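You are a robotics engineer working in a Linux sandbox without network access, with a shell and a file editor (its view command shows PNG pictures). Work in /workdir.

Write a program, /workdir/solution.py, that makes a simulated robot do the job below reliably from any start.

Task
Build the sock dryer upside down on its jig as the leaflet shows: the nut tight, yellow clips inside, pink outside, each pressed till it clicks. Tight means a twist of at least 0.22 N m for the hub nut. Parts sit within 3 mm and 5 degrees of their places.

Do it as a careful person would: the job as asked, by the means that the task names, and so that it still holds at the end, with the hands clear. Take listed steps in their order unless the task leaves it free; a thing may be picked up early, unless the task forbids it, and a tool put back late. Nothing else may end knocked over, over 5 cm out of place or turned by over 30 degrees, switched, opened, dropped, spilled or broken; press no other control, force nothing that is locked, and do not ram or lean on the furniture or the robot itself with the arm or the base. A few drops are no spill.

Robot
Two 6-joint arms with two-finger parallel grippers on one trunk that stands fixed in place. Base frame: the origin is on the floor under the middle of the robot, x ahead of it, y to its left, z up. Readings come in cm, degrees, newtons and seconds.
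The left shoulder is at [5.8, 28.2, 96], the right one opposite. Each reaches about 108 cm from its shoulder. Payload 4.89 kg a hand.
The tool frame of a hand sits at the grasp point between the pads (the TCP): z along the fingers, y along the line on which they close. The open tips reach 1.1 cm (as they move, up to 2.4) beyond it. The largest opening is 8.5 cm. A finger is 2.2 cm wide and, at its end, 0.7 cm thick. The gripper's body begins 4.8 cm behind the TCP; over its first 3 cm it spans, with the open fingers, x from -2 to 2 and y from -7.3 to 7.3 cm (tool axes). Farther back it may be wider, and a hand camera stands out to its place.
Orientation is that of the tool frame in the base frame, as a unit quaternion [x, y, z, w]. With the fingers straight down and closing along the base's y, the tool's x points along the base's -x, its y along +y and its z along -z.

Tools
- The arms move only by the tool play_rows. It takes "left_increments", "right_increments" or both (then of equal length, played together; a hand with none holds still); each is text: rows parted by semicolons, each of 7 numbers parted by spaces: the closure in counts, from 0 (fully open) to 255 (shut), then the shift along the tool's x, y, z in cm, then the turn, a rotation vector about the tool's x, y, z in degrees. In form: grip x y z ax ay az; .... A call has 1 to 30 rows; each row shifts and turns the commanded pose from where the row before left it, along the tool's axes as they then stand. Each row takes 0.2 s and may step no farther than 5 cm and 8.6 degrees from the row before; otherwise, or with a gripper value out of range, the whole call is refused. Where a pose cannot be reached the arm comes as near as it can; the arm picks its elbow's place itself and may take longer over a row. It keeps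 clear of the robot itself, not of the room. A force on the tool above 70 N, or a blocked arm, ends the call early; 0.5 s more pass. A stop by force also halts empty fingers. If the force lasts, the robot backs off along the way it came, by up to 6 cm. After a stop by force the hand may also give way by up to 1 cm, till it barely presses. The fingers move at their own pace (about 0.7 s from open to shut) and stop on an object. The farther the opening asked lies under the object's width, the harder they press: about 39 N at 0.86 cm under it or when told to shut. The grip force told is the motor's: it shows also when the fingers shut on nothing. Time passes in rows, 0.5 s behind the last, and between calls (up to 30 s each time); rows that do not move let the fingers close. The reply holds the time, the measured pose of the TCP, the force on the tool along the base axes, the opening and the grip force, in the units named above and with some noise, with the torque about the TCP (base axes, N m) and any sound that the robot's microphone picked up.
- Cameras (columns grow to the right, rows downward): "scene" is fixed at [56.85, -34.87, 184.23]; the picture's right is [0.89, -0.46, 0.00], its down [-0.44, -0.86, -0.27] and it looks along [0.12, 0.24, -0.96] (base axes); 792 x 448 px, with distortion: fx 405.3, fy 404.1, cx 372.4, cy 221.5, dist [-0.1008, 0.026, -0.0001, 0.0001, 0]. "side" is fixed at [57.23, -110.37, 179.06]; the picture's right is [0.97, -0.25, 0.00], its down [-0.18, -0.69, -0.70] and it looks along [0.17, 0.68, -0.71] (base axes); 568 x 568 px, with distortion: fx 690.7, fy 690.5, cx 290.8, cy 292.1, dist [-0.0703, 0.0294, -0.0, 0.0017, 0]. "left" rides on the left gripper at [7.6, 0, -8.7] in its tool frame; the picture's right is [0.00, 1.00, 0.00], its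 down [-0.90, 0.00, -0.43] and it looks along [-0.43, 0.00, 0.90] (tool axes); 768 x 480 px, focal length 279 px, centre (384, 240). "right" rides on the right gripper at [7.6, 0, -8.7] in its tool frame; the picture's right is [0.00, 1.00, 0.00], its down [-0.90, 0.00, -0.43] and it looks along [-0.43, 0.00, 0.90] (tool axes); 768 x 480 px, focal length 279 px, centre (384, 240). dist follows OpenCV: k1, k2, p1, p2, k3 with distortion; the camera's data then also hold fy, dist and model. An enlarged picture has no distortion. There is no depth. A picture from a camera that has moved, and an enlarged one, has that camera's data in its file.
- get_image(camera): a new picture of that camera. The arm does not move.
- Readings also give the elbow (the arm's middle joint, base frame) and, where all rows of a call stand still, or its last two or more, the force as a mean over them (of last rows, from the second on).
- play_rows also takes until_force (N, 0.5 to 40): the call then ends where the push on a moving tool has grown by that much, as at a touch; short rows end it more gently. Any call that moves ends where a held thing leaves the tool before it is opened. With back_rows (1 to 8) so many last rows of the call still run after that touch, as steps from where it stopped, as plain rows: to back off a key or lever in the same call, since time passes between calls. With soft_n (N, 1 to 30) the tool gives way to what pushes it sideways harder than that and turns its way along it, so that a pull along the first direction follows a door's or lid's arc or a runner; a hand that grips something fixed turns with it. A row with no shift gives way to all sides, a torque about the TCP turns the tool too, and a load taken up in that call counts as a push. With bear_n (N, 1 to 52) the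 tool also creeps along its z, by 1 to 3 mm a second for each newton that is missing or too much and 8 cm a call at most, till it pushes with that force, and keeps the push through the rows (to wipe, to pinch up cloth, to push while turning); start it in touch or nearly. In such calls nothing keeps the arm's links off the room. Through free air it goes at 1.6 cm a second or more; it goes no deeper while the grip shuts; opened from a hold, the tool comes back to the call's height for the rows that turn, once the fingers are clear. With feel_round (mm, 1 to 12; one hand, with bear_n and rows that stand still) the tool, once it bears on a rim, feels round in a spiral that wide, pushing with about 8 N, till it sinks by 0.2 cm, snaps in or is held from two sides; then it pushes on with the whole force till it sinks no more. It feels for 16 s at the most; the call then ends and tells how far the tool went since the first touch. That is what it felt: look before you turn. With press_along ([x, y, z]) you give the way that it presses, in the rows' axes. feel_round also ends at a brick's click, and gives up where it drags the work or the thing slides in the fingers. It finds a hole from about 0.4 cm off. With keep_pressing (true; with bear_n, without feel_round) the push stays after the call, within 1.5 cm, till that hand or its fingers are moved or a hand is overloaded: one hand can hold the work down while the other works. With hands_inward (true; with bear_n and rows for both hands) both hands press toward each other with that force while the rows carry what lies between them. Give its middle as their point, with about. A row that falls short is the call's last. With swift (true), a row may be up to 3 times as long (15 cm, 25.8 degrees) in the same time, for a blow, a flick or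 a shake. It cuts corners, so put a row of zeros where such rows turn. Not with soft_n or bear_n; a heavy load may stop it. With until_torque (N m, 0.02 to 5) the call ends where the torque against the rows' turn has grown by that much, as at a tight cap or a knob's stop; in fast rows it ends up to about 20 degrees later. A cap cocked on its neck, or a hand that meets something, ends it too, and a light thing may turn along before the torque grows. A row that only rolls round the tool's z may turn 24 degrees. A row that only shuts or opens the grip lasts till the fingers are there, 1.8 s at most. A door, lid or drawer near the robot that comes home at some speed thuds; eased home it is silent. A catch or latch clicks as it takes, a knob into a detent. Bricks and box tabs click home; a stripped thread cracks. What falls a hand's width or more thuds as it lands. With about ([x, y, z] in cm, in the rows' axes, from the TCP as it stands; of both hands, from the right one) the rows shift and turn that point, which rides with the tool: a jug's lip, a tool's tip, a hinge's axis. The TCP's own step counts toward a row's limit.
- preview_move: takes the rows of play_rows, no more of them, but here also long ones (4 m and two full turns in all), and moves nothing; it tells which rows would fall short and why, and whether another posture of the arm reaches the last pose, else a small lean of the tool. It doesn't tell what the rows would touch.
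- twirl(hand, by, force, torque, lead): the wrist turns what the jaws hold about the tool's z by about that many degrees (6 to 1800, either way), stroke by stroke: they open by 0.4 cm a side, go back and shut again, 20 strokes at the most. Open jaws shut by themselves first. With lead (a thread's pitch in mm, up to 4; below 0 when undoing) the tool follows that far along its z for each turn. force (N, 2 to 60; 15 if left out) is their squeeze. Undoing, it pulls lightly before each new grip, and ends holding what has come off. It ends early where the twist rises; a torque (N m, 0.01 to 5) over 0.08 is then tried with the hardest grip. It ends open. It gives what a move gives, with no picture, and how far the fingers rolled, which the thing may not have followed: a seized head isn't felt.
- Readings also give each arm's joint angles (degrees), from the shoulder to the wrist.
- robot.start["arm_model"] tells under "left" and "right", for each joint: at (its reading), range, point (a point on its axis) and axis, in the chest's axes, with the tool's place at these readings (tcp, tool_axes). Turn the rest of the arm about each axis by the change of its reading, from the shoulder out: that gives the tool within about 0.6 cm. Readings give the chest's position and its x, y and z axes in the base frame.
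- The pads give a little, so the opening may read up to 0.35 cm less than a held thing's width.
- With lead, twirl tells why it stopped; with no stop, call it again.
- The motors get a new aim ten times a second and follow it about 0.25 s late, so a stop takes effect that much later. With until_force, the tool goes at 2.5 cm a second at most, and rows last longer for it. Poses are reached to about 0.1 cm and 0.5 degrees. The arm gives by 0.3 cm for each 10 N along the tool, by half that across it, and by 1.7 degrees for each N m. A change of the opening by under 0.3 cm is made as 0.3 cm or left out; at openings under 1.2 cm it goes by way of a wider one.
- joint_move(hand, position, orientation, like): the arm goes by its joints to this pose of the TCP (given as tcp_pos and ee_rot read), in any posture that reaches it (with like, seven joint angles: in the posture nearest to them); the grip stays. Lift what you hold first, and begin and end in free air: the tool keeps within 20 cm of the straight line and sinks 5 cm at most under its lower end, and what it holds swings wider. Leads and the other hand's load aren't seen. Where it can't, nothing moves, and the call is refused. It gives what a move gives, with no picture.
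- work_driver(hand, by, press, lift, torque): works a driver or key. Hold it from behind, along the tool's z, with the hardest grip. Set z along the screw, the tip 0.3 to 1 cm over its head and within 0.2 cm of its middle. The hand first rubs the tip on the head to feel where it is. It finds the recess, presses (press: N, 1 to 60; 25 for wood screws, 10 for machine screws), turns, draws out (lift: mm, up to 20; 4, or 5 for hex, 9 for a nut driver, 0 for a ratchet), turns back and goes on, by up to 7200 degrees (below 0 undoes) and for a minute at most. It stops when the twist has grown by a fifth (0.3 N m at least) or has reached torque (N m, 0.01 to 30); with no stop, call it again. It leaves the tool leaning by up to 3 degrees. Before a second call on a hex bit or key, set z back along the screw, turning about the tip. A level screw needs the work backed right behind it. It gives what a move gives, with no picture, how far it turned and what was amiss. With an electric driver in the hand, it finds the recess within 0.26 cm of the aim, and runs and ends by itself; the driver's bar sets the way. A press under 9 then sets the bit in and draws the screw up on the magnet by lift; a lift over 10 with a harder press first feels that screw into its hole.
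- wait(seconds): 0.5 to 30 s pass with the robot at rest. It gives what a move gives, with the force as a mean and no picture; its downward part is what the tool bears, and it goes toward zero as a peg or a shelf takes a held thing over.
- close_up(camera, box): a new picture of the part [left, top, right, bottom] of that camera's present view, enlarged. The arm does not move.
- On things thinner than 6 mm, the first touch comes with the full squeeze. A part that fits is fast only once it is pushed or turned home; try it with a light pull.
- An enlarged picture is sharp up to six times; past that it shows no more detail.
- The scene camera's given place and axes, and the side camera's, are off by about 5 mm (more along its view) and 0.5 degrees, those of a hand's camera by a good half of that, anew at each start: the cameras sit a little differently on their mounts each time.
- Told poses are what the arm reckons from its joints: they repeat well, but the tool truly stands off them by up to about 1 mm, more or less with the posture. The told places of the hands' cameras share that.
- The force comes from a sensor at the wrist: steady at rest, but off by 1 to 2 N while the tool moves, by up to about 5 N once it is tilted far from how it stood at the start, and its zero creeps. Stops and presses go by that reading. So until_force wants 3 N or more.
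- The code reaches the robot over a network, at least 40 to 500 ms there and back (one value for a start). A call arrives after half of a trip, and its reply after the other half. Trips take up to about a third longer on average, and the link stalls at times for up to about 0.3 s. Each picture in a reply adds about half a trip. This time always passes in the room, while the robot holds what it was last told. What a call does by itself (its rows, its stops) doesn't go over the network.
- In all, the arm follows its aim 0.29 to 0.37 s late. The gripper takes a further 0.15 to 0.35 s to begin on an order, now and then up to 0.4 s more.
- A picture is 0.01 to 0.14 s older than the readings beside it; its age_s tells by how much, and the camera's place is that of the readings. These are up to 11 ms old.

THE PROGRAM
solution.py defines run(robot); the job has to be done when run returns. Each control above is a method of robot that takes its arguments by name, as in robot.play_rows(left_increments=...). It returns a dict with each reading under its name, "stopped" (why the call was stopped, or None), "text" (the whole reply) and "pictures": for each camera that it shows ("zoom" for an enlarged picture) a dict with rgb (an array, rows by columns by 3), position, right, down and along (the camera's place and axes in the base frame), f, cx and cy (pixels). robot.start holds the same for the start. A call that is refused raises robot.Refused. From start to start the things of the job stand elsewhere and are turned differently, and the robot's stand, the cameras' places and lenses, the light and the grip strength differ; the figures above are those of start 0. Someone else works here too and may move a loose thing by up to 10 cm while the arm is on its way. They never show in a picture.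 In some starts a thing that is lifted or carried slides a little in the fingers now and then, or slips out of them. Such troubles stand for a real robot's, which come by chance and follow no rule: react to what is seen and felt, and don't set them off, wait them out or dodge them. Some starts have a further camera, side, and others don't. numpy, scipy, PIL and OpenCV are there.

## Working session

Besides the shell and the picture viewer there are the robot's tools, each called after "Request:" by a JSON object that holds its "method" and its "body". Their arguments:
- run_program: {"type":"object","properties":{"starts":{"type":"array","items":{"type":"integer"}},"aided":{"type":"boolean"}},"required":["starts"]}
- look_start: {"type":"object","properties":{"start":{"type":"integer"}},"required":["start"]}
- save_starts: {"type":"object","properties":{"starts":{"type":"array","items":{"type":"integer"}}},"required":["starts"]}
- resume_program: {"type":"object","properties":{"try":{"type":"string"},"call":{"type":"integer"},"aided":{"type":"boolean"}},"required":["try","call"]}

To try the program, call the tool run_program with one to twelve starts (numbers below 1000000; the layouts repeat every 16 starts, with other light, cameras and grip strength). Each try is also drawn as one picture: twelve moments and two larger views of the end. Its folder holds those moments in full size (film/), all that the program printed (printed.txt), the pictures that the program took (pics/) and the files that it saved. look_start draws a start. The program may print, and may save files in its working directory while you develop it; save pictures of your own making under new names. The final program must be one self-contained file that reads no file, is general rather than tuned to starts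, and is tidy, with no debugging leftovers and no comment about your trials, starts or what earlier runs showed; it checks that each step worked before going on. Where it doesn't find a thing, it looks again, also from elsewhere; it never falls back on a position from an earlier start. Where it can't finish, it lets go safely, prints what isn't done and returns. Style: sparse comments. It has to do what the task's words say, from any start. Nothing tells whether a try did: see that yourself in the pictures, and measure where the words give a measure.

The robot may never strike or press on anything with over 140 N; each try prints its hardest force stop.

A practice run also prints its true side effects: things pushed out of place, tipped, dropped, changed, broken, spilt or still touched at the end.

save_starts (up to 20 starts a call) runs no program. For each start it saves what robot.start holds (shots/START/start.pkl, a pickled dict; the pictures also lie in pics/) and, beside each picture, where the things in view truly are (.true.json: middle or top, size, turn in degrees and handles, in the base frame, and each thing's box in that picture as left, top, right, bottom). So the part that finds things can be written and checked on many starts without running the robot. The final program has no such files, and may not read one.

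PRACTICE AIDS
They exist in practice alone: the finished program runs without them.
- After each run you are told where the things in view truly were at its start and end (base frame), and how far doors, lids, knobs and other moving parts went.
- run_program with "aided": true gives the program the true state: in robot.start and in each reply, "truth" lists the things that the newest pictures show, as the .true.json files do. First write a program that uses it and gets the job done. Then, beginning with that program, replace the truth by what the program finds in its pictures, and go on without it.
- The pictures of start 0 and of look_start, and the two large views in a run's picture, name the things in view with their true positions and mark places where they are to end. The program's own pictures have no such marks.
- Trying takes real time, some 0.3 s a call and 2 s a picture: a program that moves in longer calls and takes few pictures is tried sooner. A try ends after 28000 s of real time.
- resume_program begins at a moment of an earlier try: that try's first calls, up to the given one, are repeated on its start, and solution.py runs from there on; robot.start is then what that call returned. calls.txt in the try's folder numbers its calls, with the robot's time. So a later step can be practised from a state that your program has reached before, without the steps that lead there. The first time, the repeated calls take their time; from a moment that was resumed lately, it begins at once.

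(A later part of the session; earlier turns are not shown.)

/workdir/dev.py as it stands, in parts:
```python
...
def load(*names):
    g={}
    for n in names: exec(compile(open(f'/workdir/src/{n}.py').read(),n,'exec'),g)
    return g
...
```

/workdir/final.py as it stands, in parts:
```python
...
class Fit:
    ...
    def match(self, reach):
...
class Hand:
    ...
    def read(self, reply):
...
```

```bash
cd /workdir; cat src/f_look.py; cat mc4.py t2.py mk.sh
```

```text
# ---------------------------------------------------------------- moving about and finding things

class Lookout(World):
    def __init__(self, robot):
        super().__init__()
        self.robot = robot
        self.hands = [Hand(robot, "left"), Hand(robot, "right")]
        self.scene_shift, self.overview = np.eye(4), None
        self.empty_places, self.last_seen, self.puzzles = [], {}, 0

    def travel(self, hand, goal, margin=1.2):
        for _ in range(2):
            balls = hand_balls(max(hand.opening, hand.width))
            if hand.part:
                balls = np.vstack([balls, placed(hand.held, hand.part.balls())])
            stops = [goal] if self.jig is None else self.room(hand.part).route(hand.side, hand.pose, goal, balls, margin)
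            if not hand.move(*stops, settle=1):
                raise Trouble(f"the {NAME[hand.part.kind]} slipped out" if hand.part and "left the tool" in hand.stopped
                              else f"the {hand.side} hand was stopped on its way")
            if is_near(hand.pose, goal, 1, 3):
                return
        raise Trouble(f"the {hand.side} hand fell short")

    def park(self, hand):
        if not hand.is_at_rest():
            self.travel(hand, hand.rest, 2.5)

    def go(self, hand, goal):
        """Goes by a clear way, with the other hand at rest."""
        self.park(self.other(hand))
        self.travel(hand, goal)

    def other(self, hand):
        return self.hands[hand is self.hands[0]]

    def nearest_hand(self, point):
        return self.hands[int(point[1] < 0)]

    def look_at(self, hand, point, size=None, turn=None):
        """Brings the hand's camera over a point, or with `turn` to a side of it, as far as the arm reaches."""
        yaw = np.degrees(np.arctan2(point[1] - hand.sign * SHOULDER_Y, point[0] - SHOULDER_X))
        room = self.room()
        for tilt, away in ((0, 15), (15, 15), (30, 15), (40, 20), (45, 28), (50, 38)):
            T = tool((0, 0, 0), yaw, tilt) @ flat(0, 0, 0, turn or 0)
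            T = shifted(T, point - apply(T, (3.4 if turn is None else -1, 0, away)))
            if reaches(hand.side, T) and room.clearance(hand.side, T, hand_balls(hand.width)) > 2:
                self.go(hand, T)
                return hand.look(point, size)
        raise Trouble("no place to look from")

    def scene(self, at=None, size=None):
        """A picture from the scene camera; with `at`, enlarged to about `size` cm around that point."""
        for hand in self.hands:
            self.park(hand)
        if at is None:
            self.overview = view = View(self.robot.get_image(camera="scene")["pictures"]["scene"])
        else:
            corners = self.overview.project(at + np.array(rings((size / 2, 0))))
            box = np.clip([corners.min(0), corners.max(0)], 0, self.overview.size).astype(int)
            view = View(self.robot.close_up(camera="scene", box=box.ravel().tolist())["pictures"]["zoom"])
        view.camera = self.scene_shift @ view.told
        return view

    def overviews(self):
        """Pictures of the table: the scene camera's and then, as long as more are wanted, the hands' from high up."""
        yield self.scene()
        for yaw in (0, 25):
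            for hand in self.hands:
                self.go(hand, tool((64, (8 + yaw) * hand.sign, 112), yaw * hand.sign, 30))
                yield hand.look()

    def find_jig(self):
        for view in self.overviews():
            for place in search_jig(view):
                place, fit = fit_pose([view], JIG_EDGES, place, reaches=COARSE)
                dbg("jig seen", place[:3, 3], yaw_of(place), fit.share(OUTLINE))
                if fit.share(OUTLINE) > 0.4:
                    return place
        raise Trouble("the jig isn't in sight")

    def find_leaflet(self, view):
        fits = [fit_pose([view], LEAFLET_EDGES, place, reaches=(2, 1, 0.6, 0.3)) for place in search_leaflet(view)
                if distance(place, self.jig) < 55]
        leaflet, fit = max(fits, key=lambda entry: entry[1].share(), default=(None, None))
        return leaflet if fit and fit.share() > 0.55 else None

    def find_blocks(self):
        blocks = []
        for view in self.overviews():
            for place in search_blocks(view):
                place, fit = fit_pose([view], tagged(BLOCK_EDGES, OUTLINE), place, reaches=COARSE)
                dbg("block seen", place[:3, 3], yaw_of(place), fit.share())
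                if fit.share() > 0.4 and all(distance(place, other) > PLATE_HALF for other in blocks + [self.jig]):
                    blocks.append(place)
            if len(blocks) >= len(SOCKET_AT):
                break
        return blocks

    def find_fixtures(self):
        self.jig = seen = self.find_jig()
        self.leaflet = self.find_leaflet(self.overview)
        for hand in self.hands:
            self.calibrate(hand)
        self.jig = self.hands[0].jig
        self.scene_shift = self.jig @ inv(seen) @ self.scene_shift
        if self.leaflet is not None:
            self.leaflet = self.jig @ inv(seen) @ self.leaflet
        self.blocks = self.find_blocks()
        if not self.blocks:
            raise Trouble("the blocks of clips aren't in sight")
        dbg("fixtures", self.jig[:3, 3], self.leaflet is not None and (self.leaflet[:2, 3], yaw_of(self.leaflet)), [(b[:2, 3], yaw_of(b)) for b in self.blocks])
        self.list_parts(self.overview)

    def calibrate(self, hand):
        """Finds how the hand's camera sits, and where the jig is for this hand, from four sides."""
        hub, views = self.jig[:3, 3], []
        over = hub + (-3, 4 * hand.sign, 16)
        for T in (tool(over, 100 * hand.sign), tool(over), tool(over, -100 * hand.sign),
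                  tool(hub + (3, -2 * hand.sign, 13), -25 * hand.sign, 25)):
            self.go(hand, within_reach(hand.side, T))
            views.append(hand.look())
        items = [(view, JIG_EDGES,
                  lambda x, told=view.told: inv(told @ pose(x[:3], x[3:6])) @ self.jig @ flat(x[6], x[7], 0, x[8]))
                 for view in views]
        fit = Fit(items, np.zeros(9), [0.4] * 6 + [2, 2, 3], (2.5, 1.2, 0.6, 0.3, 0.15, 0.08))
        dbg("calib", fit.x, fit.share(), fit.share(OUTLINE), fit.share(SLOT), fit.share(PIN))
        if fit.share() < 0.5:
            raise Trouble("the jig doesn't look as it should")
        hand.correction = pose(fit.x[:3], fit.x[3:6])
        hand.jig = self.jig @ flat(fit.x[6], fit.x[7], 0, fit.x[8])

    def on_leaflet(self, view, point):
        if self.leaflet is None:
            return False
        board = inv(self.leaflet @ pose(turn=(0, LEAFLET_LEAN, 0)))
        eye, at = apply(board, [view.camera[:3, 3], point])
        _, y, z = eye + (at - eye) * eye[0] / (eye[0] - at[0])
        return at[0] > 0 and abs(y) < LEAFLET_HALF and 0 < z < LEAFLET_LENGTH

    def list_parts(self, view):
        """Adds what lies loose and isn't listed, the likeliest first."""
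        found = []
        for score, place in search_arms(view):
            place, fit = fit_pose([view], ARM_EDGES, place, reaches=COARSE[1:])
            found.append((score + fit.share(OUTLINE, END), Part("arm", place)))
        for score, place in search_nuts(view)[:12]:
            place, fit = fit_pose([view], NUT_EDGES, place, reaches=COARSE[:3])
            found.append((2 * fit.share(), Part("nut", place)))
        for place in self.holes():
            found += [(1 + clip_shows(view, place, kind).mean(), Part(kind, place)) for kind in SOCKET_AT]
        for score, part in sorted(found, key=lambda entry: -entry[0]):
            taken = [other.middle() for other in self.parts if other.kind == part.kind] + self.empty_places
            if score > 1.3 and len(self.of_kind(part.kind)) < COUNT[part.kind] and not self.on_leaflet(view, part.middle()) \
                    and all(np.linalg.norm((point - part.middle())[:2]) > 1.5 for point in taken):
                self.parts.append(part)
                dbg("  listed", part.kind, part.middle(), yaw_of(part.pose), score) if part.kind in ("arm", "nut") else 0

    def hide_parts(self, view, kinds, but=None, margin=0.2):
        for part in self.parts:
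            place = next((hand.pose @ hand.held for hand in self.hands if hand.part is part), part.pose)
            corners = apply(place, part.corners(margin))
            if part.kind in kinds and part is not but and apply(inv(view.camera), corners)[:, 2].min() > 2:
                view.hide(corners)
        return view

    def lose(self, part):
        self.parts = [other for other in self.parts if other is not part]
        self.last_seen[part.kind] = part.middle()
        return Trouble(f"the {NAME[part.kind]} isn't where it was")

    def locate(self, part):
        """Looks at a loose arm or nut from close by."""
        view = self.look_at(self.nearest_hand(part.middle()), part.middle(), 24)
        region = dict(middle=part.middle(), half=(14, 14))
        if part.kind == "arm":
            guesses = [place @ flat(ARM_MIDDLE, 0, 0, turn) @ flat(-ARM_MIDDLE, 0, 0)
                       for _, place in search_arms(view, **region) for turn in (0, 180)]
        else:
            guesses = [place for _, place in search_nuts(view, **region)]
        fits = [fit_pose([view], part_edges(part.kind), place, reaches=COARSE[1:] + (0.08,)) for place in guesses
                if np.linalg.norm(Part(part.kind, place).middle() - part.middle()) < 2.5]
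        place, fit = max(fits, key=lambda entry: entry[1].share(), default=(None, None))
        dbg("locate", part.kind, [(p[:2, 3], round(yaw_of(p)), [round(f.share(t), 2) for t in (OUTLINE, END, HOLE, BORE)]) for p, f in fits])
        if not fit or fit.share() < 0.5 or part.kind == "arm" and is_wrong_side_up([view], place):
            self.empty_places.append(part.middle())
            raise self.lose(part)
        part.pose = place

    def inspect(self, kind, spot):
        """Looks from three sides for a part that may lie anyhow."""
        hand = self.nearest_hand(spot)
        views = [self.hide_parts(self.look_at(hand, spot, 20, turn + (0, 35, -35)[self.puzzles % 3]), {kind, *SOCKET_AT})
                 for turn in (-115, 0, 115)]
        place, fit = fit_fallen(views, kind, spot, self.room())
        dbg("inspect", kind, spot, fit and (place[:3], fit.share(), len(fit.good), truth_of(self.robot, kind, place)))
        if not fit or fit.share() < (0.37 if kind in SOCKET_AT else 0.5):
            self.puzzles += 1
            return False
        if kind == "arm" and is_wrong_side_up(views, place):
            place = place @ pose((0, 0, ARM_TOP), (180, 0, 0))
        part = Part(kind, place)
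        for other in self.built(kind).values():
            apart = np.linalg.norm(other.middle() - part.middle())
            if apart < (3 if kind in SOCKET_AT else 0.9) and abs(other.along() @ part.along()) > 0.95:
                return False
        part.fallen = True
        part.settle()
        dbg("settled", part.pose[:3, 3] - place[:3, 3], truth_of(self.robot, kind, part.pose))
        self.parts.append(part)
        return True

    def find_again(self, kind):
        """Looks for a missing part where it was last, then in the scene picture, then all over the table."""
        last = self.last_seen.pop(kind, None)
        places = [] if last is None else [np.array([*last[:2], TABLE])]
        tried = []
        for place in places + [None] + [apply(self.jig, (x, y, 0)) for y in (0, 28, -28, 50, -50) for x in (-10, 12)]:
            view = self.scene() if place is None else self.look_at(self.nearest_hand(place), place)
            spots = search_spots(self.hide_parts(view, {kind}, margin=0.7), kind)
            spots = [spot for spot in spots if not self.on_leaflet(view, spot) and spot[0] < self.jig[0, 3] + 32]
            dbg("spots", kind, place, spots)
            for spot in spots[:3]:
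                if all(np.linalg.norm(spot - other) > 3 for other in tried):
                    tried.append(spot)
                    if self.inspect(kind, spot):
                        return
        raise Trouble(f"no {NAME[kind]} in sight")

    def measure(self, hand, part, reaches=FINE):
        """Makes sure of a resting part from where the hand is."""
        view = hand.look(part.middle(), 14 if part.kind == "arm" else 9)
        if part.fallen:
            self.hide_parts(view, {part.kind, *SOCKET_AT}, but=part)
        standing = part.kind in SOCKET_AT and lean_of(part.pose) < 12
        spread = (0.3, 0.3, 0.02, 1, 1, 4) if standing else (0.1, 0.1, 0.02, 0.05, 0.05, 3) if part.fallen else LEVEL
        place, fit = fit_pose([view], part_edges(part.kind, PEG if standing else None), part.pose, spread, reaches,
                              pose(part.middle()))
        dbg("measure", part.kind, fit.x, fit.share(), len(fit.good), truth_of(self.robot, part.kind, place))
        if fit.share() < (0.42 if part.kind == "arm" and not part.fallen else 0.3):
            raise self.lose(part)
        part.pose = place

    def measure_held(self, hand, views):
        """Finds how the part sits in the fingers. Returns whether it has slid down or swung in them."""
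        kind, before = hand.part.kind, hand.pose @ hand.held
        contact = hand.contact()
        spread = {"arm": (0.4, 0.08, 0.1, 1.5, 3, 1),
                  "nut": (0.3, 0.3, 0.05, 1, 1, 0.05)}.get(kind, (0.1, 0.06, 0.08, 0.4, 2, 0.5))
        place, fit = fit_pose(views, part_edges(kind), before, spread, frame=contact)
        dbg("held", kind, fit.x, fit.share(), len(fit.good), truth_of(self.robot, kind, place))
        has_slid = False
        if fit.share() < 0.88:
            guesses = [contact @ pose((0, 0, -slide), (0, swing, 0)) @ inv(contact) @ before
                       for swing in range(-12, 13, 4) for slide in (0.15, 0.45, 0.75)]
            spread = (0.3, 0.15, 0.3, 1.5, 4, 1.5) if kind == "arm" else (0.03, 0.06, 0.3, 0.4, 4, 0.5)
            slid = best_fit(views, kind, guesses, spread, lambda guess: contact, (FINE, FINE[2:]))
            dbg("slid", slid[1].share(), len(slid[1].good), (inv(contact) @ slid[0] @ inv(before) @ contact)[:3, 3], turn_between(contact, slid[0] @ inv(before) @ contact), truth_of(self.robot, kind, slid[0]))
            has_slid = rating(kind, *slid) > rating(kind, place, fit) + 5 + 0.15 * len(fit.good)
            if has_slid:
                dbg("SLID")
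                place, fit = slid
        if fit.share() < (0.3 if kind == "nut" else 0.45):
            raise Trouble(f"the {NAME[kind]} isn't in the hand as it should be")
        hand.held = inv(hand.pose) @ place
        return has_slid

    def measure_jig(self, hand, views):
        edges = JIG_EDGES if len(self.built("arm")) < 6 else tagged(JIG_EDGES, OUTLINE)
        jig, fit = fit_pose(views, edges, hand.jig, (0.2, 0.2, 0.02, 0.05, 0.05, 0.3))
        dbg("jig", fit.x, [round(fit.share(t), 2) for t in (OUTLINE, RIB, SLOT, PIN)])
        return jig

    def measure_hole(self, hand, views, place):
        """Finds a socket by its arm, or a hole by its block."""
        bases = [(np.linalg.norm(arm.middle() - place[:3, 3]), arm.pose, arm) for arm in self.built("arm").values()]
        _, base, arm = min(bases + [(distance(block, place), block, None) for block in self.blocks], key=lambda entry: entry[0])
        edges, spread = (ARM_EDGES, (0.12, 0.12, 0.02, 0.05, 0.05, 2)) if arm else (BLOCK_EDGES, LEVEL)
        guess = hand.jig @ inv(self.jig) @ base
        found, fit = fit_pose(views, edges, guess, spread, (0.8,) + FINE)
        dbg("base", fit.x, [round(fit.share(t), 2) for t in (OUTLINE, END, BORE)], len(fit.good))
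        if fit.share() < 0.3:
            return place
        if arm:
            arm.pose = self.jig @ inv(hand.jig) @ found
        return found @ inv(guess) @ place

    def measure_dryer(self):
        """Looks at the whole dryer from above. Returns how far each arm is turned off its slot."""
        view = self.hide_parts(self.scene(self.jig[:3, 3], 36), SOCKET_AT)
        jig, _ = fit_pose([view], tagged(JIG_EDGES, OUTLINE), self.jig, (0.3, 0.3, 0.3, 0.05, 0.05, 0.3))
        view.camera = self.jig @ inv(jig) @ view.camera
        local = inv(view.camera) @ self.jig

        def hub(x):
            return flat(x[0], x[1], 0, x[2])

        def arm(x, k):
            return self.seats("arm", hub(x), SPOKES[k])[0] @ flat(0, 0, 0, x[3 + k])

        sides = tagged(ARM_EDGES[ARM_EDGES[:, 0] > 2.2], OUTLINE, END)
        items = [(view, HOOK_EDGES, lambda x: local @ hub(x)),
                 (view, NUT_EDGES, lambda x: local @ self.seats("nut", hub(x), 0)[0])]
        items += [(view, sides, lambda x, k=k: local @ arm(x, k)) for k in range(6)]
        spread = [0.2, 0.2, 2] + [3] * 6
        fits = [Fit(items, [0] * 3 + [swing] * 6, spread, (0.8,) + FINE) for swing in (-4, 0, 4)]
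        swings = [max(fits, key=lambda fit: fit.good[fit.owners == 2 + k].sum()).x[3 + k] for k in range(6)]
        fit = Fit(items, [0] * 3 + swings, spread, FINE)
        dbg("dryer", fit.x, np.array([fit.good[fit.owners == k].mean() for k in range(8)]), (inv(self.jig) @ jig)[:3, 3])
        if fit.share() < 0.4:
            raise Trouble("the dryer doesn't look as it should")
        for k, spoke in enumerate(SPOKES):
            self.built("arm")[spoke].pose = self.jig @ arm(fit.x, k)
        for kind in SOCKET_AT:
            for spoke, clip in self.built(kind).items():
                clip.pose = self.seats(kind, self.jig, spoke)[0]
                if clip_shows(view, clip.pose, kind).max() < 0.3:
                    raise self.lose(clip)
        return dict(zip(SPOKES, fit.x[3:]))
import sys,pickle,time
import numpy as np
g={}
import glob
for f in sorted(glob.glob('src/[a-z]_*.py')): exec(compile(open(f).read(),f,'exec'),g)
globals().update(g); wrap=lambda a:(a+180)%360-180; g['dbg']=lambda *a:0
def world(path):
    d=pickle.load(open(path,'rb')); job=Job.__new__(Job); job.__dict__.update(d); job.tried=[]
    job.parts=[]
    for x in d['parts']:
        p=Part.__new__(Part); p.fallen=False; p.__dict__.update(x); job.parts.append(p)
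    job.hands=[]
    for x in d['hands']:
        h=Hand.__new__(Hand); h.__dict__.update(x); h.part=None; h.pose=h.rest; job.hands.append(h)
    return job
def scatter(job,rng,touch):
    room=job.room()
    while True:
        r=rng.uniform(4,14)*heading(rng.uniform(0,360))
        T=job.jig@flat(r[0],r[1],PLATE_TOP,rng.uniform(0,360))@flat(-3.4,0,0)@CLIP_LYING[rng.integers(2) if rng.random()<.8 else 2]
        p=Part('pink',T); 
        def gap(T):
            s=Part('pink',T).surface(); s[:,2]=np.maximum(s[:,2],TABLE+PLATE_TOP+.3); return room.gap(np.column_stack([s,np.zeros(len(s))]))
        if gap(T)<0.01: continue
        if touch:
            d=heading(rng.uniform(0,360))
            for k in range(60):
                best=None
                for w in (0,3,-3):
                    m=pose(Part('pink',T).middle()); U=shifted(m@flat(0,0,0,w)@inv(m)@T,0.1*d)
                    if gap(U)>0.01: best=U;break
                if best is None: break
                T=best
            else: continue
            if np.linalg.norm((Part('pink',T).middle()-job.jig[:3,3])[:2])>14: continue
        p.pose=T; p.fallen=True
        return p
if __name__=='__main__':
    job=world(sys.argv[1]); rng=np.random.default_rng(int(sys.argv[2])); print({k:len(job.built(k)) for k in COUNT})
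    for i in range(int(sys.argv[3])):
        p=scatter(job,rng,True); job.parts.append(p); room=job.room(p); t=time.time()
        plain=any(awkwardness(room,s,p.pose@gr,'pink')<np.inf for c,gr in GRIPS['pink'] for s in('left','right'))
        res=None
        if not plain:
            job.tried=[]; res=0
            for T,o in tight_pinches(p):
                if job.hand_for(room,T,o):
                    res+=1
                    if res==1: first=(round(o,2),(inv(p.pose)@T)[:3,3].round(1))
                    if res>=5: break
        l=inv(job.jig)@p.pose; m=apply(inv(job.jig),p.middle())
        print(i,'r %.1f az %.0f rel %.0f'%(np.hypot(*m[:2]),np.degrees(np.arctan2(m[1],m[0])),wrap(np.degrees(np.arctan2(l[1,2],l[0,2])-np.arctan2(m[1],m[0])))),plain,res,first if res else '',round(time.time()-t,1),flush=True)
        job.parts.pop()
def main(robot):
    job=restore(robot,STATE)
    job.recover()
    job.build();job.finish()
#!/bin/bash
# usage: mk.sh main.py [state.pkl]
cd /workdir
cat src/[a-z]_*.py src/dev_rec.py > solution.py
if [ -n "$2" ]; then echo "STATE='$(base64 -w0 $2)'" >> solution.py; fi
cat $1 >> solution.py
python3 -m py_compile solution.py
```

View /workdir/runs/050_start81/film.png

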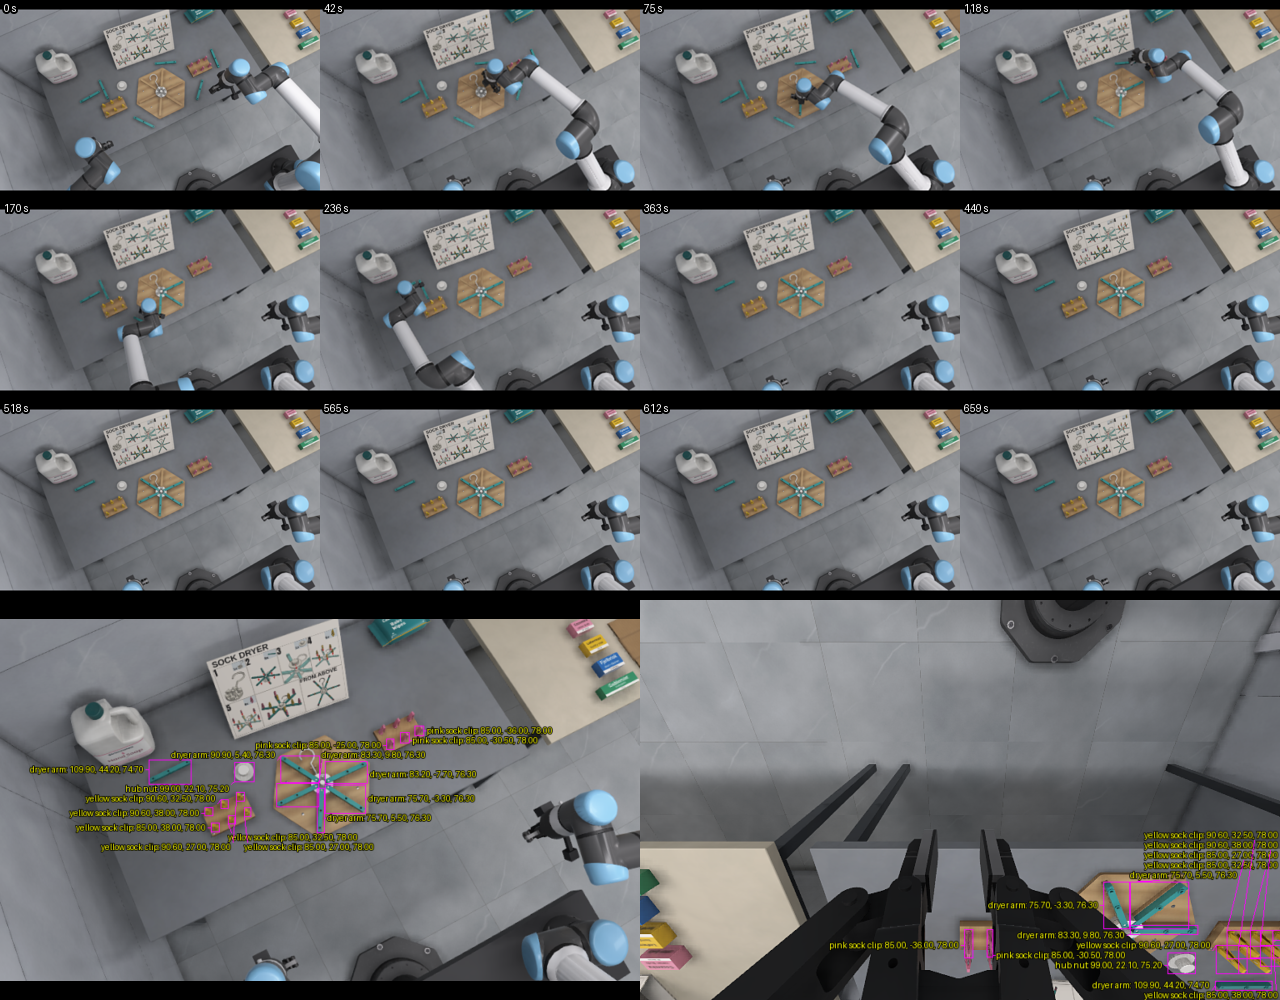

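```bash
cd /workdir; grep -n "" runs/050_start81/log.txt | sed -n '1,30p;150,216p' | cut -c1-230
```

```text
1:   #1 play_ l t 2.3 [40.02, 37.99, 103.98] F [0.4, 0.2, 0.2] M [-0.05, 0.08, 0.0] w 8.51 0.2  
2:   #2 play_ r t 5.0 [39.97, -37.98, 103.94] F [0.6, -0.2, 0.3] M [0.04, 0.09, -0.02] w 8.51 0.0  
3:   #3 get_image scene
4:jig seen [84.488  0.84  74.001] -0.31 1.0
5:   #4 play_ l t 11.5 [81.61, 4.96, 90.07] F [-0.3, 0.0, 0.6] M [0.02, -0.04, 0.0] w 8.51 0.0  
6:   #5 get_image left
7:   #6 play_ l t 15.5 [81.5, 4.89, 89.89] F [-0.1, 0.2, 0.3] M [-0.02, 0.0, 0.01] w 8.51 0.2  
8:   #7 get_image left
9:   #8 play_ l t 19.4 [81.41, 4.72, 89.99] F [0.0, 0.2, 0.3] M [-0.03, 0.0, 0.0] w 8.51 0.1  
10:   #9 get_image left
11:   #10 play_ l t 23.1 [87.46, -1.17, 87.11] F [1.3, 0.7, 1.6] M [-0.01, 0.26, -0.07] w 8.51 0.0  
12:   #11 get_image left
13:calib [ 0.179  0.     0.163  0.192 -0.012 -0.015 -1.22   0.117  0.275] 0.952 1.0 0.998 0.703
14:   #12 play_ l t 29.1 [39.85, 37.76, 103.83] F [0.3, -0.2, 0.0] M [0.05, 0.03, -0.01] w 8.51 0.1  
15:   #13 play_ r t 34.2 [81.53, -3.15, 90.16] F [0.5, -0.2, 0.8] M [0.04, 0.07, 0.01] w 8.51 0.1  
16:   #14 get_image right
17:   #15 play_ r t 38.2 [81.52, -3.14, 90.06] F [-0.1, -0.9, 0.5] M [0.13, -0.01, 0.0] w 8.51 0.1  
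18:   #16 get_image right
19:   #17 play_ r t 42.1 [81.54, -3.17, 89.86] F [0.2, 0.0, 0.5] M [0.01, 0.03, 0.0] w 8.51 0.1  
20:   #18 get_image right
21:   #19 play_ r t 45.8 [87.55, 2.85, 86.95] F [0.5, -1.0, 1.0] M [0.1, 0.11, 0.09] w 8.51 0.0  
22:   #20 get_image right
23:calib [ 0.039 -0.125 -0.185  0.234  0.15  -0.024 -1.431  0.255  0.467] 0.965 0.993 0.975 0.844
24:   #21 play_ r t 51.8 [39.97, -37.98, 104.07] F [0.3, -0.1, 0.1] M [0.01, 0.03, -0.01] w 8.51 0.1  
25:   #22 get_image scene
26:block seen [ 87.815 -30.605  74.   ] 89.994 0.858
27:block seen [87.796 32.538 74.   ] 89.678 0.901
28:fixtures [83.268  0.963 74.001] (array([109.352,  -0.943]), -4.639215007006591) [(array([ 87.815, -30.605]), 89.99434047785796), (array([87.796, 32.538]), 89.67783845429267)]
29:  listed nut [99.021 22.073 75.2  ] 0.005 2.0
30:  listed arm [ 73.614 -22.797  74.7  ] 135.948 1.988
150:   #90 close_up left
151:held arm [-0.01   0.02   0.028  0.015  0.102  0.009] 1.0 111 
152:   #91 play_ l t 167.0 [71.88, 15.72, 80.74] F [-0.2, 0.3, 0.1] M [-0.06, -0.01, 0.02] w 0.0 31.1  ['stopped in row 4 (left hand): the held thing left the tool; the commanded pose is now the measured one']
153:TROUBLE the arm slipped out
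154:   #92 wait r t 168.1 [40.12, -37.76, 104.19] F [0.6, 0.1, 0.1] M [-0.01, 0.1, -0.01] w 2.44 0.2 {'seconds': 0.5} 
155:   #93 play_ l t 170.0 [71.87, 15.72, 80.74] F [-0.6, 0.1, 0.1] M [-0.02, -0.07, 0.01] w 2.41 0.2  
156:   #94 play_ l t 171.5 [71.86, 15.71, 84.73] F [0.1, 0.2, -0.2] M [-0.04, 0.03, 0.01] w 2.41 0.0  
157:   #95 wait r t 172.7 [40.12, -37.77, 104.19] F [0.8, 0.1, 0.1] M [-0.01, 0.11, -0.02] w 2.44 0.1 {'seconds': 0.5} 
158:checkpoint 95
159:   #96 play_ l t 176.1 [76.69, 16.42, 89.01] F [-0.2, -0.2, 0.0] M [0.03, -0.02, 0.0] w 2.41 0.0  
160:   #97 get_image left
161:spots arm [73.48  17.599 74.   ] [array([70.7  , 19.658, 75.5  ])]
162:   #98 play_ l t 180.7 [70.82, 18.64, 90.53] F [0.4, 0.1, 0.3] M [-0.01, 0.05, 0.01] w 2.41 0.1  
163:   #99 close_up left
164:   #100 play_ l t 184.8 [69.7, 19.98, 90.4] F [0.3, 0.1, 0.1] M [-0.02, 0.04, 0.01] w 2.41 0.0  
165:   #101 close_up left
166:   #102 play_ l t 189.0 [71.35, 20.4, 90.49] F [-0.5, -0.4, 0.3] M [0.06, -0.04, 0.0] w 2.41 0.1  
167:   #103 close_up left
168:inspect arm [70.7   19.658 75.5  ] (array([[ 0.791,  0.612,  0.005, 65.469],
169:       [ 0.612, -0.791, -0.007, 15.636],
170:       [-0.001,  0.009, -1.   , 75.242]]), 0.863689776733255, 851, '')
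171:collars -1 [0.13 0.15 0.08 0.3  0.16 0.13 0.08 0.34 0.43 0.04 0.21 0.09]
172:settled [-0.    -0.    -0.042] 
173:   #104 play_ l t 199.7 [39.95, 37.88, 103.97] F [0.5, -0.3, 0.3] M [0.05, 0.08, 0.0] w 2.41 0.0  
174:   #105 get_image scene
175:plan arm 3.553 left (array([4.   , 0.   , 2.559]), array([-1.,  0.,  0.]), array([ 0.,  0., -1.]), array([83.27 ,  3.263, 75.601]), 90)
176:   #106 play_ l t 205.6 [68.43, 18.03, 79.45] F [0.1, 0.2, 0.6] M [-0.04, 0.03, 0.0] w 2.41 0.0  
177:   #107 close_up left
178:measure arm [ 0.003  0.055  0.002 -0.008  0.01   0.002] 0.995 186 
179:   #108 play_ l t 207.0 [68.67, 18.11, 79.02] F [0.0, -0.1, 0.4] M [-0.01, 0.0, 0.02] w 2.41 0.0  
180:   #109 play_ l t 208.8 [68.59, 18.12, 76.58] F [-0.2, 0.2, 0.3] M [-0.03, -0.01, 0.0] w 2.41 0.0 {'until_force': 5} 
181:   #110 play_ l t 210.5 [68.59, 18.12, 76.58] F [-0.1, -0.1, 0.5] M [0.0, 0.0, -0.01] w 1.39 42.2  
182:   #111 play_ l t 211.8 [68.65, 18.11, 78.05] F [-0.1, -0.1, -0.3] M [0.02, 0.0, 0.01] w 1.39 41.7  
183:   #112 close_up left
184:held arm [-0.034  0.019  0.018 -0.075  0.052 -0.069] 1.0 110 
185:   #113 play_ l t 214.9 [83.25, 7.34, 80.8] F [-0.4, 0.6, -0.1] M [-0.1, -0.05, 0.01] w 1.39 41.9  
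186:   #114 get_image left
187:   #115 close_up left
188:held arm [-0.001 -0.001  0.017  0.02  -0.072  0.015] 0.959 169 
189:jig [-0.041  0.003  0.012 -0.001 -0.099 -0.151] [0.95, 0.32, 0.83, 0.43]
190:   #116 play_ l t 216.8 [83.21, 7.25, 79.82] F [-0.3, 0.2, 0.6] M [-0.03, -0.03, 0.02] w 1.39 41.7  
191:   #117 play_ l t 218.0 [83.28, 7.28, 79.5] F [0.2, -0.3, 0.8] M [0.03, 0.04, 0.01] w 1.39 42.2  
192:off [0.019 0.014 1.363]
193:   #118 play_ l t 219.8 [83.31, 7.23, 79.25] F [0.0, -0.1, 1.3] M [-0.08, 0.02, -0.02] w 1.39 42.0 {'until_force': 6} ["stopped in row 5 (left hand): the force on the tool changed by as much as was asked; the commanded pose no
194:off [ 0.046 -0.054  1.141]
195:   #119 play_ l t 223.7 [83.27, 7.29, 78.23] F [-0.2, -0.3, 1.1] M [-0.04, 0.0, 0.0] w 1.39 41.5 {'bear_n': 4, 'press_along': [-0.004, 0.007, 1.0]} 
196:stir 0.07 [0.025 0.063 0.031]
197:   #120 play_ l t 225.4 [83.16, 7.34, 78.15] F [0.2, -0.1, 0.6] M [0.0, 0.05, 0.02] w 2.38 0.1  
198:   #121 play_ l t 226.8 [83.18, 7.34, 81.16] F [0.2, 0.0, -0.2] M [0.0, 0.05, -0.01] w 2.38 0.0  
199:   #122 close_up left
200:measure arm [-0.019  0.066  0.006 -0.007 -0.     0.33 ] 1.0 186 
201:seated [ 0.066 -0.018  0.007] [-0.     0.006  0.33 ]
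202:checkpoint 122
203:   #123 play_ l t 231.4 [100.71, 44.12, 90.01] F [0.7, -0.4, 0.7] M [0.06, 0.09, 0.02] w 2.38 0.1  
204:   #124 close_up left
205:locate arm [(array([101.699,  37.538]), 94, [0.94, 1.0, 1.0, 0.68]), (array([100.709,  50.504]), -86, [0.94, 1.0, 0.2, 0.05])]
206:collars 1 [0.21 0.07 0.13 0.14]
207:plan arm 9.612 left (array([4.   , 0.376, 2.901]), array([-1.,  0.,  0.]), array([ 0.   , -0.208, -0.978]), array([85.261,  2.112, 75.601]), 30)
208:   #125 play_ l t 236.1 [101.0, 41.41, 79.94] F [0.6, -0.3, 1.2] M [0.05, 0.12, 0.04] w 2.38 0.1  
209:   #126 close_up left
210:measure arm [0. 0. 0. 0. 0. 0.] 0.0 168 
211:TROUBLE the arm isn't where it was
212:   #127 wait r t 237.5 [40.12, -37.76, 104.19] F [0.7, -0.2, -0.2] M [0.03, 0.1, -0.01] w 2.44 0.0 {'seconds': 0.5} 
213:   #128 play_ l t 239.0 [101.02, 41.41, 83.94] F [0.3, -0.3, 0.3] M [0.06, 0.06, 0.0] w 2.38 0.1  
214:   #129 wait r t 240.2 [40.12, -37.77, 104.19] F [0.7, -0.4, -0.4] M [0.06, 0.1, -0.01] w 2.44 0.1 {'seconds': 0.5} 
215:checkpoint 129
216:   #130 play_ l t 245.7 [40.0, 38.14, 103.98] F [0.6, 0.3, 0.1] M [-0.03, 0.1, -0.01] w 2.38 0.0  
```

```bash
cd /workdir; grep -h "isn't where" runs/*/printed.txt | sort | uniq -c; for d in runs/04[79]_* runs/050_*; do if grep -q "isn't where" $d/printed.txt; then echo $d $(tr '\n' ' ' < $d/printed.txt | cut -c1-200); fi; done; ls shots | head -30; cat src/b_parts.py | head -60
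```

```text
      1 <run_path>.Trouble: the arm isn't where it was
     16 Trouble: the arm isn't where it was.
      3 Trouble: the hub nut isn't where it was.
      4 Trouble: the pink clip isn't where it was.
      8 Trouble: the yellow clip isn't where it was.
runs/047_start39 Trouble: the arm isn't where it was. Trouble: the hub nut isn't in the hand as it should be. Trouble: the hub nut isn't in the hand as it should be. The dryer is built.
runs/047_start40 Trouble: the arm slipped out. Trouble: the arm isn't where it was. Trouble: the arm slipped out. Trouble: the yellow clip slipped out. The dryer is built.
runs/047_start42 Trouble: the arm slipped out. Trouble: the yellow clip slipped out. Trouble: the yellow clip isn't where it was. The dryer is built.
runs/047_start60 Trouble: the hub nut isn't where it was. The dryer is built.
runs/050_start81 Trouble: the arm slipped out. Trouble: the arm isn't where it was. Trouble: no smooth way for the hand. Trouble: no grip for the arm. Trouble: no grip for the arm. Trouble: no grip for the arm. Troubl
runs/050_start86 Trouble: the arm isn't where it was. The dryer is built.
0
1
10
11
12
13
14
15
16
17
18
19
2
20
21
22
23
24
25
26
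27
28
29
3
30
31
32
33
34
35


# ---------------------------------------------------------------- the parts

TABLE = 74.0

# Jig: origin on the table under the hub's stud, x toward the middle of a side of its plate.
PLATE_HALF, PLATE_TOP, RIB_TOP = 15.4, 0.8, 1.6
HUB_RADIUS, HUB_TOP, STUD_RADIUS, STUD_TOP = 3.6, 2.72, 0.8, 4.07
PIN_CIRCLE = 2.3
SPOKES = (30, 90, 150, -150, -90, -30)
HOOK_MIDDLE, HOOK_RADIUS, HOOK_WIRE, HOOK_HEIGHT = 11.25, 2.33, 0.3, 1.22

# Arm: origin under its pin hole, x toward the sockets.
ARM_START, ARM_END, ARM_HALF, ARM_TOP, COLLAR_TOP = -0.75, 13.75, 0.7, 1.2, 1.4
ARM_MIDDLE = (ARM_START + ARM_END) / 2
SOCKET_AT = {"yellow": 6.85, "pink": 12.5}

# Nut: origin under its middle.
NUT_RADIUS, NUT_FLANGE, KNOB_RADIUS, NUT_TOP = 3.3, 0.4, 1.8, 2.4

# Clip: origin at the peg's tip, z toward the jaws, y across its flat faces.
CLIP_HALF, PEG_LENGTH, CLIP_TOP = 0.59, 1.0, 6.8
CLIP_OUTLINE = ((1.0, 1.82), (0.53, 5.5), (0.28, CLIP_TOP))
LEVER_INSIDE = ((-0.05, CLIP_TOP), (-0.05, 4.4), (0.77, 1.79))

# Block that holds the clips: origin on the table under its middle, x along it.
BLOCK_HALF, BLOCK_TOP = (7.5, 4.5), 1.6
BLOCK_HOLES = [(x, y) for x in (-5.5, 0.0, 5.5) for y in (-2.8, 2.8)]

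# Leaflet: origin at the middle of its foot, x toward its back.
LEAFLET_HALF, LEAFLET_LENGTH, LEAFLET_LEAN = 21.15, 30.3, 30.0

COUNT = {"arm": 6, "nut": 1, "yellow": 6, "pink": 6}
NAME = {"arm": "arm", "nut": "hub nut", "yellow": "yellow clip", "pink": "pink clip"}
COLOUR = {"arm": "teal", "yellow": "yellow", "pink": "pink"}
OUTLINE, SLOT, RIB, PIN, END, HOLE, BORE = range(1, 8)
PEG = 0


def jig_edges():
    edges = Edges()
    for spoke in SPOKES:
        out, side = heading(spoke - 30), heading(spoke + 60)
        middle = PLATE_HALF * out + PLATE_TOP * UP
        edges.wall(middle - 7.3 * side, middle + 7.3 * side, out, 0, WOOD, spacing=0.6, tag=OUTLINE)
        out, side = heading(spoke), heading(spoke + 90)
        for sign in (1, -1):
            slot, rib = 0.8 * sign * side + HUB_TOP * UP, 0.68 * sign * side + RIB_TOP * UP
            edges.line(slot + 1.6 * out, slot + 3.3 * out, -sign * side, LIGHT, spacing=0.15, tag=SLOT)
            edges.line(rib + 5 * out, rib + 14 * out, sign * side, LIGHT, spacing=0.8, tag=RIB)
        edges.circle(PIN_CIRCLE * out + 2.64 * UP, 0.3, LIGHT, count=8, tag=PIN)
    edges.circle(3.97 * UP, STUD_RADIUS, LIGHT, count=16, tag=PIN)
    return edges.table()


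def hook_edges():
    edges = Edges()
    for start, end, y in ((4.6, 8.1, 0), (HOOK_MIDDLE - 0.5, HOOK_MIDDLE + 0.5, HOOK_RADIUS),
                          (HOOK_MIDDLE - 0.5, HOOK_MIDDLE + 0.5, -HOOK_RADIUS)):
```

```bash
cd /workdir; python3 - <<'E'
import json,glob
import numpy as np
for s in range(16):
    f=glob.glob(f'shots/{s}/**/*scene*.true.json',recursive=True)
    if not f: print(s,'none'); continue
    d=json.load(open(f[0]))
    if s==0: print(str(d)[:900])
    items=d if isinstance(d,list) else d.get('things',d)
    out=[]
    for t in items:
        n=t.get('name')
        if 'arm' in n or 'nut' in n:
            p=t.get('middle') or t.get('top'); out.append((n[-3:],round(p[0]),round(p[1]),round(t.get('turn',t.get('turn_deg',0)))))
    print(s,out)
E
```

```text
{'time_s': 0.0, 'things': [{'name': 'dryer arm', 'centre': [75.4, 22.4, 74.7], 'size': [14.5, 1.4, 1.4], 'yaw': -89.0, 'tilt': 0, 'foot_top_z': [74.0, 75.4], 'box': [326, 107, 353, 148]}, {'name': 'dryer arm', 'centre': [66.2, -28.5, 74.7], 'size': [14.5, 1.4, 1.4], 'yaw': -68.0, 'tilt': 0, 'foot_top_z': [74.0, 75.4], 'box': [371, 274, 416, 313]}, {'name': 'dryer arm', 'centre': [67.7, 7.2, 74.7], 'size': [14.5, 1.4, 1.4], 'yaw': 31.0, 'tilt': 0, 'foot_top_z': [74.0, 75.4], 'box': [323, 158, 355, 202]}, {'name': 'dryer arm', 'centre': [68.7, -53.1, 74.7], 'size': [14.5, 1.4, 1.4], 'yaw': -155.0, 'tilt': 0, 'foot_top_z': [74.0, 75.4], 'box': [428, 348, 466, 398]}, {'name': 'dryer arm', 'centre': [70.3, 21.4, 74.7], 'size': [14.5, 1.4, 1.4], 'yaw': 101.0, 'tilt': 0, 'foot_top_z': [74.0, 75.4], 'box': [309, 118, 342, 156]}, {'name': 'dryer arm', 'centre': [74.7, -36.7, 74.7], 'size': [14.5,Traceback (most recent call last):
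  File "<stdin>", line 13, in <module>
TypeError: 'NoneType' object is not subscriptable
```

```bash
cd /workdir; python3 - <<'E'
import json,glob
import numpy as np
for s in range(16):
    f=glob.glob(f'shots/{s}/**/*scene*.true.json',recursive=True)
    if not f: print(s,'none'); continue
    d=json.load(open(f[0]))
    out=[];oth=[]
    for t in d['things']:
        n=t.get('name');p=t['centre']
        if 'arm' in n or 'nut' in n:
            out.append((n[-3:],round(p[0]),round(p[1]),round(t.get('yaw',0))))
        elif 'clip' not in n: oth.append((n,round(p[0]),round(p[1]),[round(v) for v in t['size']]))
    print(s,out); print('    ',oth)
E
```

```text
0 [('arm', 75, 22, -89), ('arm', 66, -28, -68), ('arm', 68, 7, 31), ('arm', 69, -53, -155), ('arm', 70, 21, 101), ('arm', 75, -37, -98), ('nut', 108, 25, 168)]
     []
1 [('arm', 71, 20, 38), ('arm', 74, -23, -44), ('arm', 101, 44, 94), ('arm', 101, -11, -111), ('arm', 102, 34, -180), ('arm', 89, -44, 171), ('nut', 99, 22, 127)]
     []
2 [('arm', 66, 10, -27), ('arm', 64, -37, -61), ('arm', 65, 3, -3), ('arm', 67, -57, -65), ('arm', 76, 30, -90), ('arm', 84, -59, -177), ('nut', 96, -31, -97)]
     []
3 [('arm', 73, 21, -128), ('arm', 106, -39, -27), ('arm', 64, 0, -92), ('arm', 74, -44, 160), ('arm', 102, 28, 80), ('arm', 73, -28, 107), ('nut', 101, 14, 108)]
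     []
4 [('arm', 70, 23, 69), ('arm', 64, -25, -71), ('arm', 94, 43, -8), ('arm', 84, -18, -159), ('arm', 73, 40, 74), ('arm', 68, -42, 95), ('nut', 107, 34, -164)]
     []
5 [('arm', 72, 8, 54), ('arm', 111, -32, -1), ('arm', 77, 24, -59), ('arm', 69, -27, -95), ('arm', 75, 38, -49), ('arm', 75, -53, 175), ('nut', 97, 10, -98)]
     []
6 [('arm', 102, 32, 69), ('arm', 64, -32, -109), ('arm', 65, 33, 66), ('arm', 73, -26, 80), ('arm', 72, 31, 80), ('arm', 60, -2, 95), ('nut', 95, 18, -129)]
     []
7 [('arm', 66, 31, 76), ('arm', 74, -27, 80), ('arm', 60, 33, -90), ('arm', 92, -24, -100), ('arm', 66, 17, -150), ('arm', 66, -28, -69), ('nut', 82, 47, -93)]
     []
8 [('arm', 67, 27, 100), ('arm', 71, -33, -95), ('arm', 70, 14, -155), ('arm', 66, -19, 103), ('arm', 76, 38, 110), ('arm', 100, -27, -114), ('nut', 109, 22, 23)]
     []
9 [('arm', 86, 7, 165), ('arm', 72, -45, 13), ('arm', 107, 17, 17), ('arm', 80, -33, 5), ('arm', 79, 27, -92), ('arm', 103, -49, 69), ('nut', 96, -30, -97)]
     []
10 [('arm', 67, 13, 83), ('arm', 72, -39, 96), ('arm', 71, 21, 88), ('arm', 71, -25, -18), ('arm', 100, 11, 3), ('arm', 103, -54, 0), ('nut', 78, 22, -87)]
     []
11 [('arm', 64, 26, -108), ('arm', 74, -25, 9), ('arm', 72, 12, -155), ('arm', 67, -36, -175), ('arm', 60, 4, 89), ('arm', 70, -51, -26), ('nut', 72, 27, 171)]
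     []
12 [('arm', 68, 25, 151), ('arm', 68, -22, -164), ('arm', 97, 31, 76), ('arm', 96, -28, 66), ('arm', 68, 42, 88), ('arm', 97, -8, 83), ('nut', 96, 12, -172)]
     []
13 [('arm', 68, 17, 173), ('arm', 73, -52, -118), ('arm', 91, 10, -19), ('arm', 59, -5, 98), ('arm', 70, 28, 72), ('arm', 98, -31, 24), ('nut', 86, 42, 159)]
     []
14 [('arm', 61, 13, 75), ('arm', 93, -38, -65), ('arm', 73, 19, -76), ('arm', 67, -37, 1), ('arm', 99, 36, 42), ('arm', 67, -58, -72), ('nut', 96, 16, 1)]
     []
15 [('arm', 70, 9, -131), ('arm', 70, -30, -71), ('arm', 74, 35, 13), ('arm', 101, -27, 89), ('arm', 77, 24, -85), ('arm', 72, -47, 21), ('nut', 84, 46, -4)]
     []
```

```bash
cd /workdir; python3 - <<'E'
import glob,re
import numpy as np
rows=[]
for f in sorted(glob.glob('runs/0[345]*_start*/log.txt')):
    L=open(f).read().split('\n')
    for i,l in enumerate(L):
        m=re.match(r'plan (arm|nut) ([\d.]+) (\w+) \(array\(\[(.*?)\]\), array\(\[(.*?)\]\), array\(\[(.*?)\]\), array\(\[(.*?)\]\), (\w+|-\d+)',l)
        if m:
            out='';held=''
            for k in L[i+1:]:
                if k.startswith('held') and not held: held=k
                if k.startswith('SLID'): out+='SLID '
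                if k.startswith('TROUBLE'): out+=k;break
                if k.startswith('checkpoint') or k.startswith('plan'): break
            z=[float(v) for v in m.group(6).split(',')]
            rows.append((m.group(1),float(m.group(2)),f.split('/')[1],z,m.group(8),out,held[9:75]))
c=np.array([r[1] for r in rows if r[0]=='arm']);print(len(c),np.percentile(c,[50,75,90,95,99]))
for r in sorted(rows,key=lambda r:-r[1]):
    if r[1]>7.5 and r[0]=='arm': print(r[1:])
E
```

```text
283 [ 3.959    5.363    6.8912   9.6     14.49652]
(14.689, '050_start81', [-0.174, -0.304, -0.937], '30', 'SLID TROUBLE no smooth way for the hand', '[ 0.028  0.024 -0.006 -0.116  0.481 -1.075] 0.465 101 ')
(14.557, '042_start3', [0.342, -0.29, -0.894], '-30', 'SLID TROUBLE dropped', '[ 0.054 -0.154 -0.064  0.09  -0.245  1.497] 0.46 187 T:est-true [ ')
(14.508, '035_start51', [0.342, -0.29, -0.894], '-30', "SLID SLID TROUBLE the arm isn't where it was", '[-0.03  -0.022 -0.029  0.208 -0.117  1.199] 0.409 181 ')
(14.494, '050_start83', [0.342, -0.29, -0.894], '-30', 'SLID SLID ', '[-0.027  0.041 -0.012  0.248 -0.226  1.891] 0.464 166 ')
(13.529, '034_start57', [0.5, -0.18, -0.847], '-30', '', '[ 0.086  0.012 -0.107  1.194 -0.757  1.347] 0.738 168 ')
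(12.004, '035_start48', [0.342, 0.098, -0.935], '30', 'SLID ', '[ 0.058  0.08   0.04  -0.708  0.018 -1.113] 0.688 215 ')
(11.754, '047_start59', [0.5, 0.0, -0.866], '-30', '', '[-0.027  0.027 -0.013  0.039  0.188  0.42 ] 0.777 112 ')
(11.74, '030_start43', [0.5, 0.0, -0.866], '-30', '', '[-0.048  0.036  0.017  0.024  0.23   0.094] 0.853 116 T:est-true [')
(11.554, '050_start80', [0.342, 0.098, -0.935], '30', 'SLID ', '[ 0.067  0.085  0.023 -1.112 -0.208 -1.059] 0.694 206 ')
(10.291, '047_start41', [0.5, -0.091, -0.861], '30', '', '[ 0.146  0.061  0.005 -0.694  1.397  1.21 ] 0.879 99 ')
(9.846, '047_start41', [0.0, 0.105, -0.995], '-30', '', '[-0.15  -0.004  0.049 -0.116  0.609  0.043] 0.861 122 ')
(9.656, '034_start57', [0.5, -0.091, -0.861], '150', '', '[ 0.071 -0.053 -0.011  1.105 -0.343  1.183] 0.831 166 ')
(9.612, '050_start81', [0.0, -0.208, -0.978], '30', "TROUBLE the arm isn't where it was", '')
(9.608, '034_start49', [0.0, -0.208, -0.978], '30', '', '[-0.012 -0.014 -0.05   0.436 -0.389  0.062] 0.795 122 ')
(9.608, '047_start41', [0.5, -0.091, -0.861], '150', '', '[ 0.138 -0.054 -0.033  0.934 -0.27   1.148] 0.82 167 ')
(9.528, '034_start57', [0.0, -0.105, -0.995], '30', '', '[-0.093 -0.06   0.044  0.294  0.526  0.079] 0.85 120 ')
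(9.459, '047_start63', [0.342, -0.098, -0.935], '90', '', '[-0.106  0.048  0.101  0.031  0.089  0.164] 0.866 164 ')
(9.202, '050_start79', [0.342, -0.098, -0.935], '-150', '', '[ 0.046 -0.072 -0.002  0.834  0.082  1.003] 0.783 175 ')
(9.109, '047_start38', [0.342, -0.098, -0.935], '-30', '', '[-0.1   -0.022  0.03   0.895 -0.051  0.801] 0.907 172 ')
(9.107, '050_start86', [0.342, -0.098, -0.935], '-30', '', '[-0.009 -0.027  0.077 -0.093 -0.124  0.402] 0.92 162 ')
(8.301, '034_start54', [0.174, -0.103, -0.979], '30', '', '[-0.025 -0.038  0.012  0.767  0.122  0.684] 0.912 125 ')
(7.939, '030_start47', [0.342, -0.098, -0.935], '90', '', '[ 0.072 -0.105 -0.009  1.206  0.144  1.081] 0.782 179 T:est-true [')
(7.855, '050_start81', [-0.342, 0.0, -0.94], '-150', '', '[-0.078  0.009  0.126  0.068 -0.662 -0.232] 0.966 117 ')
(7.728, '047_start37', [0.5, 0.0, -0.866], '30', '', '[ 0.024 -0.054  0.018 -0.329 -0.371  0.279] 0.847 163 ')
(7.724, '050_start85', [0.5, 0.0, -0.866], '30', '', '[-0.001  0.048 -0.011  0.344 -0.264  0.038] 0.853 163 ')
```

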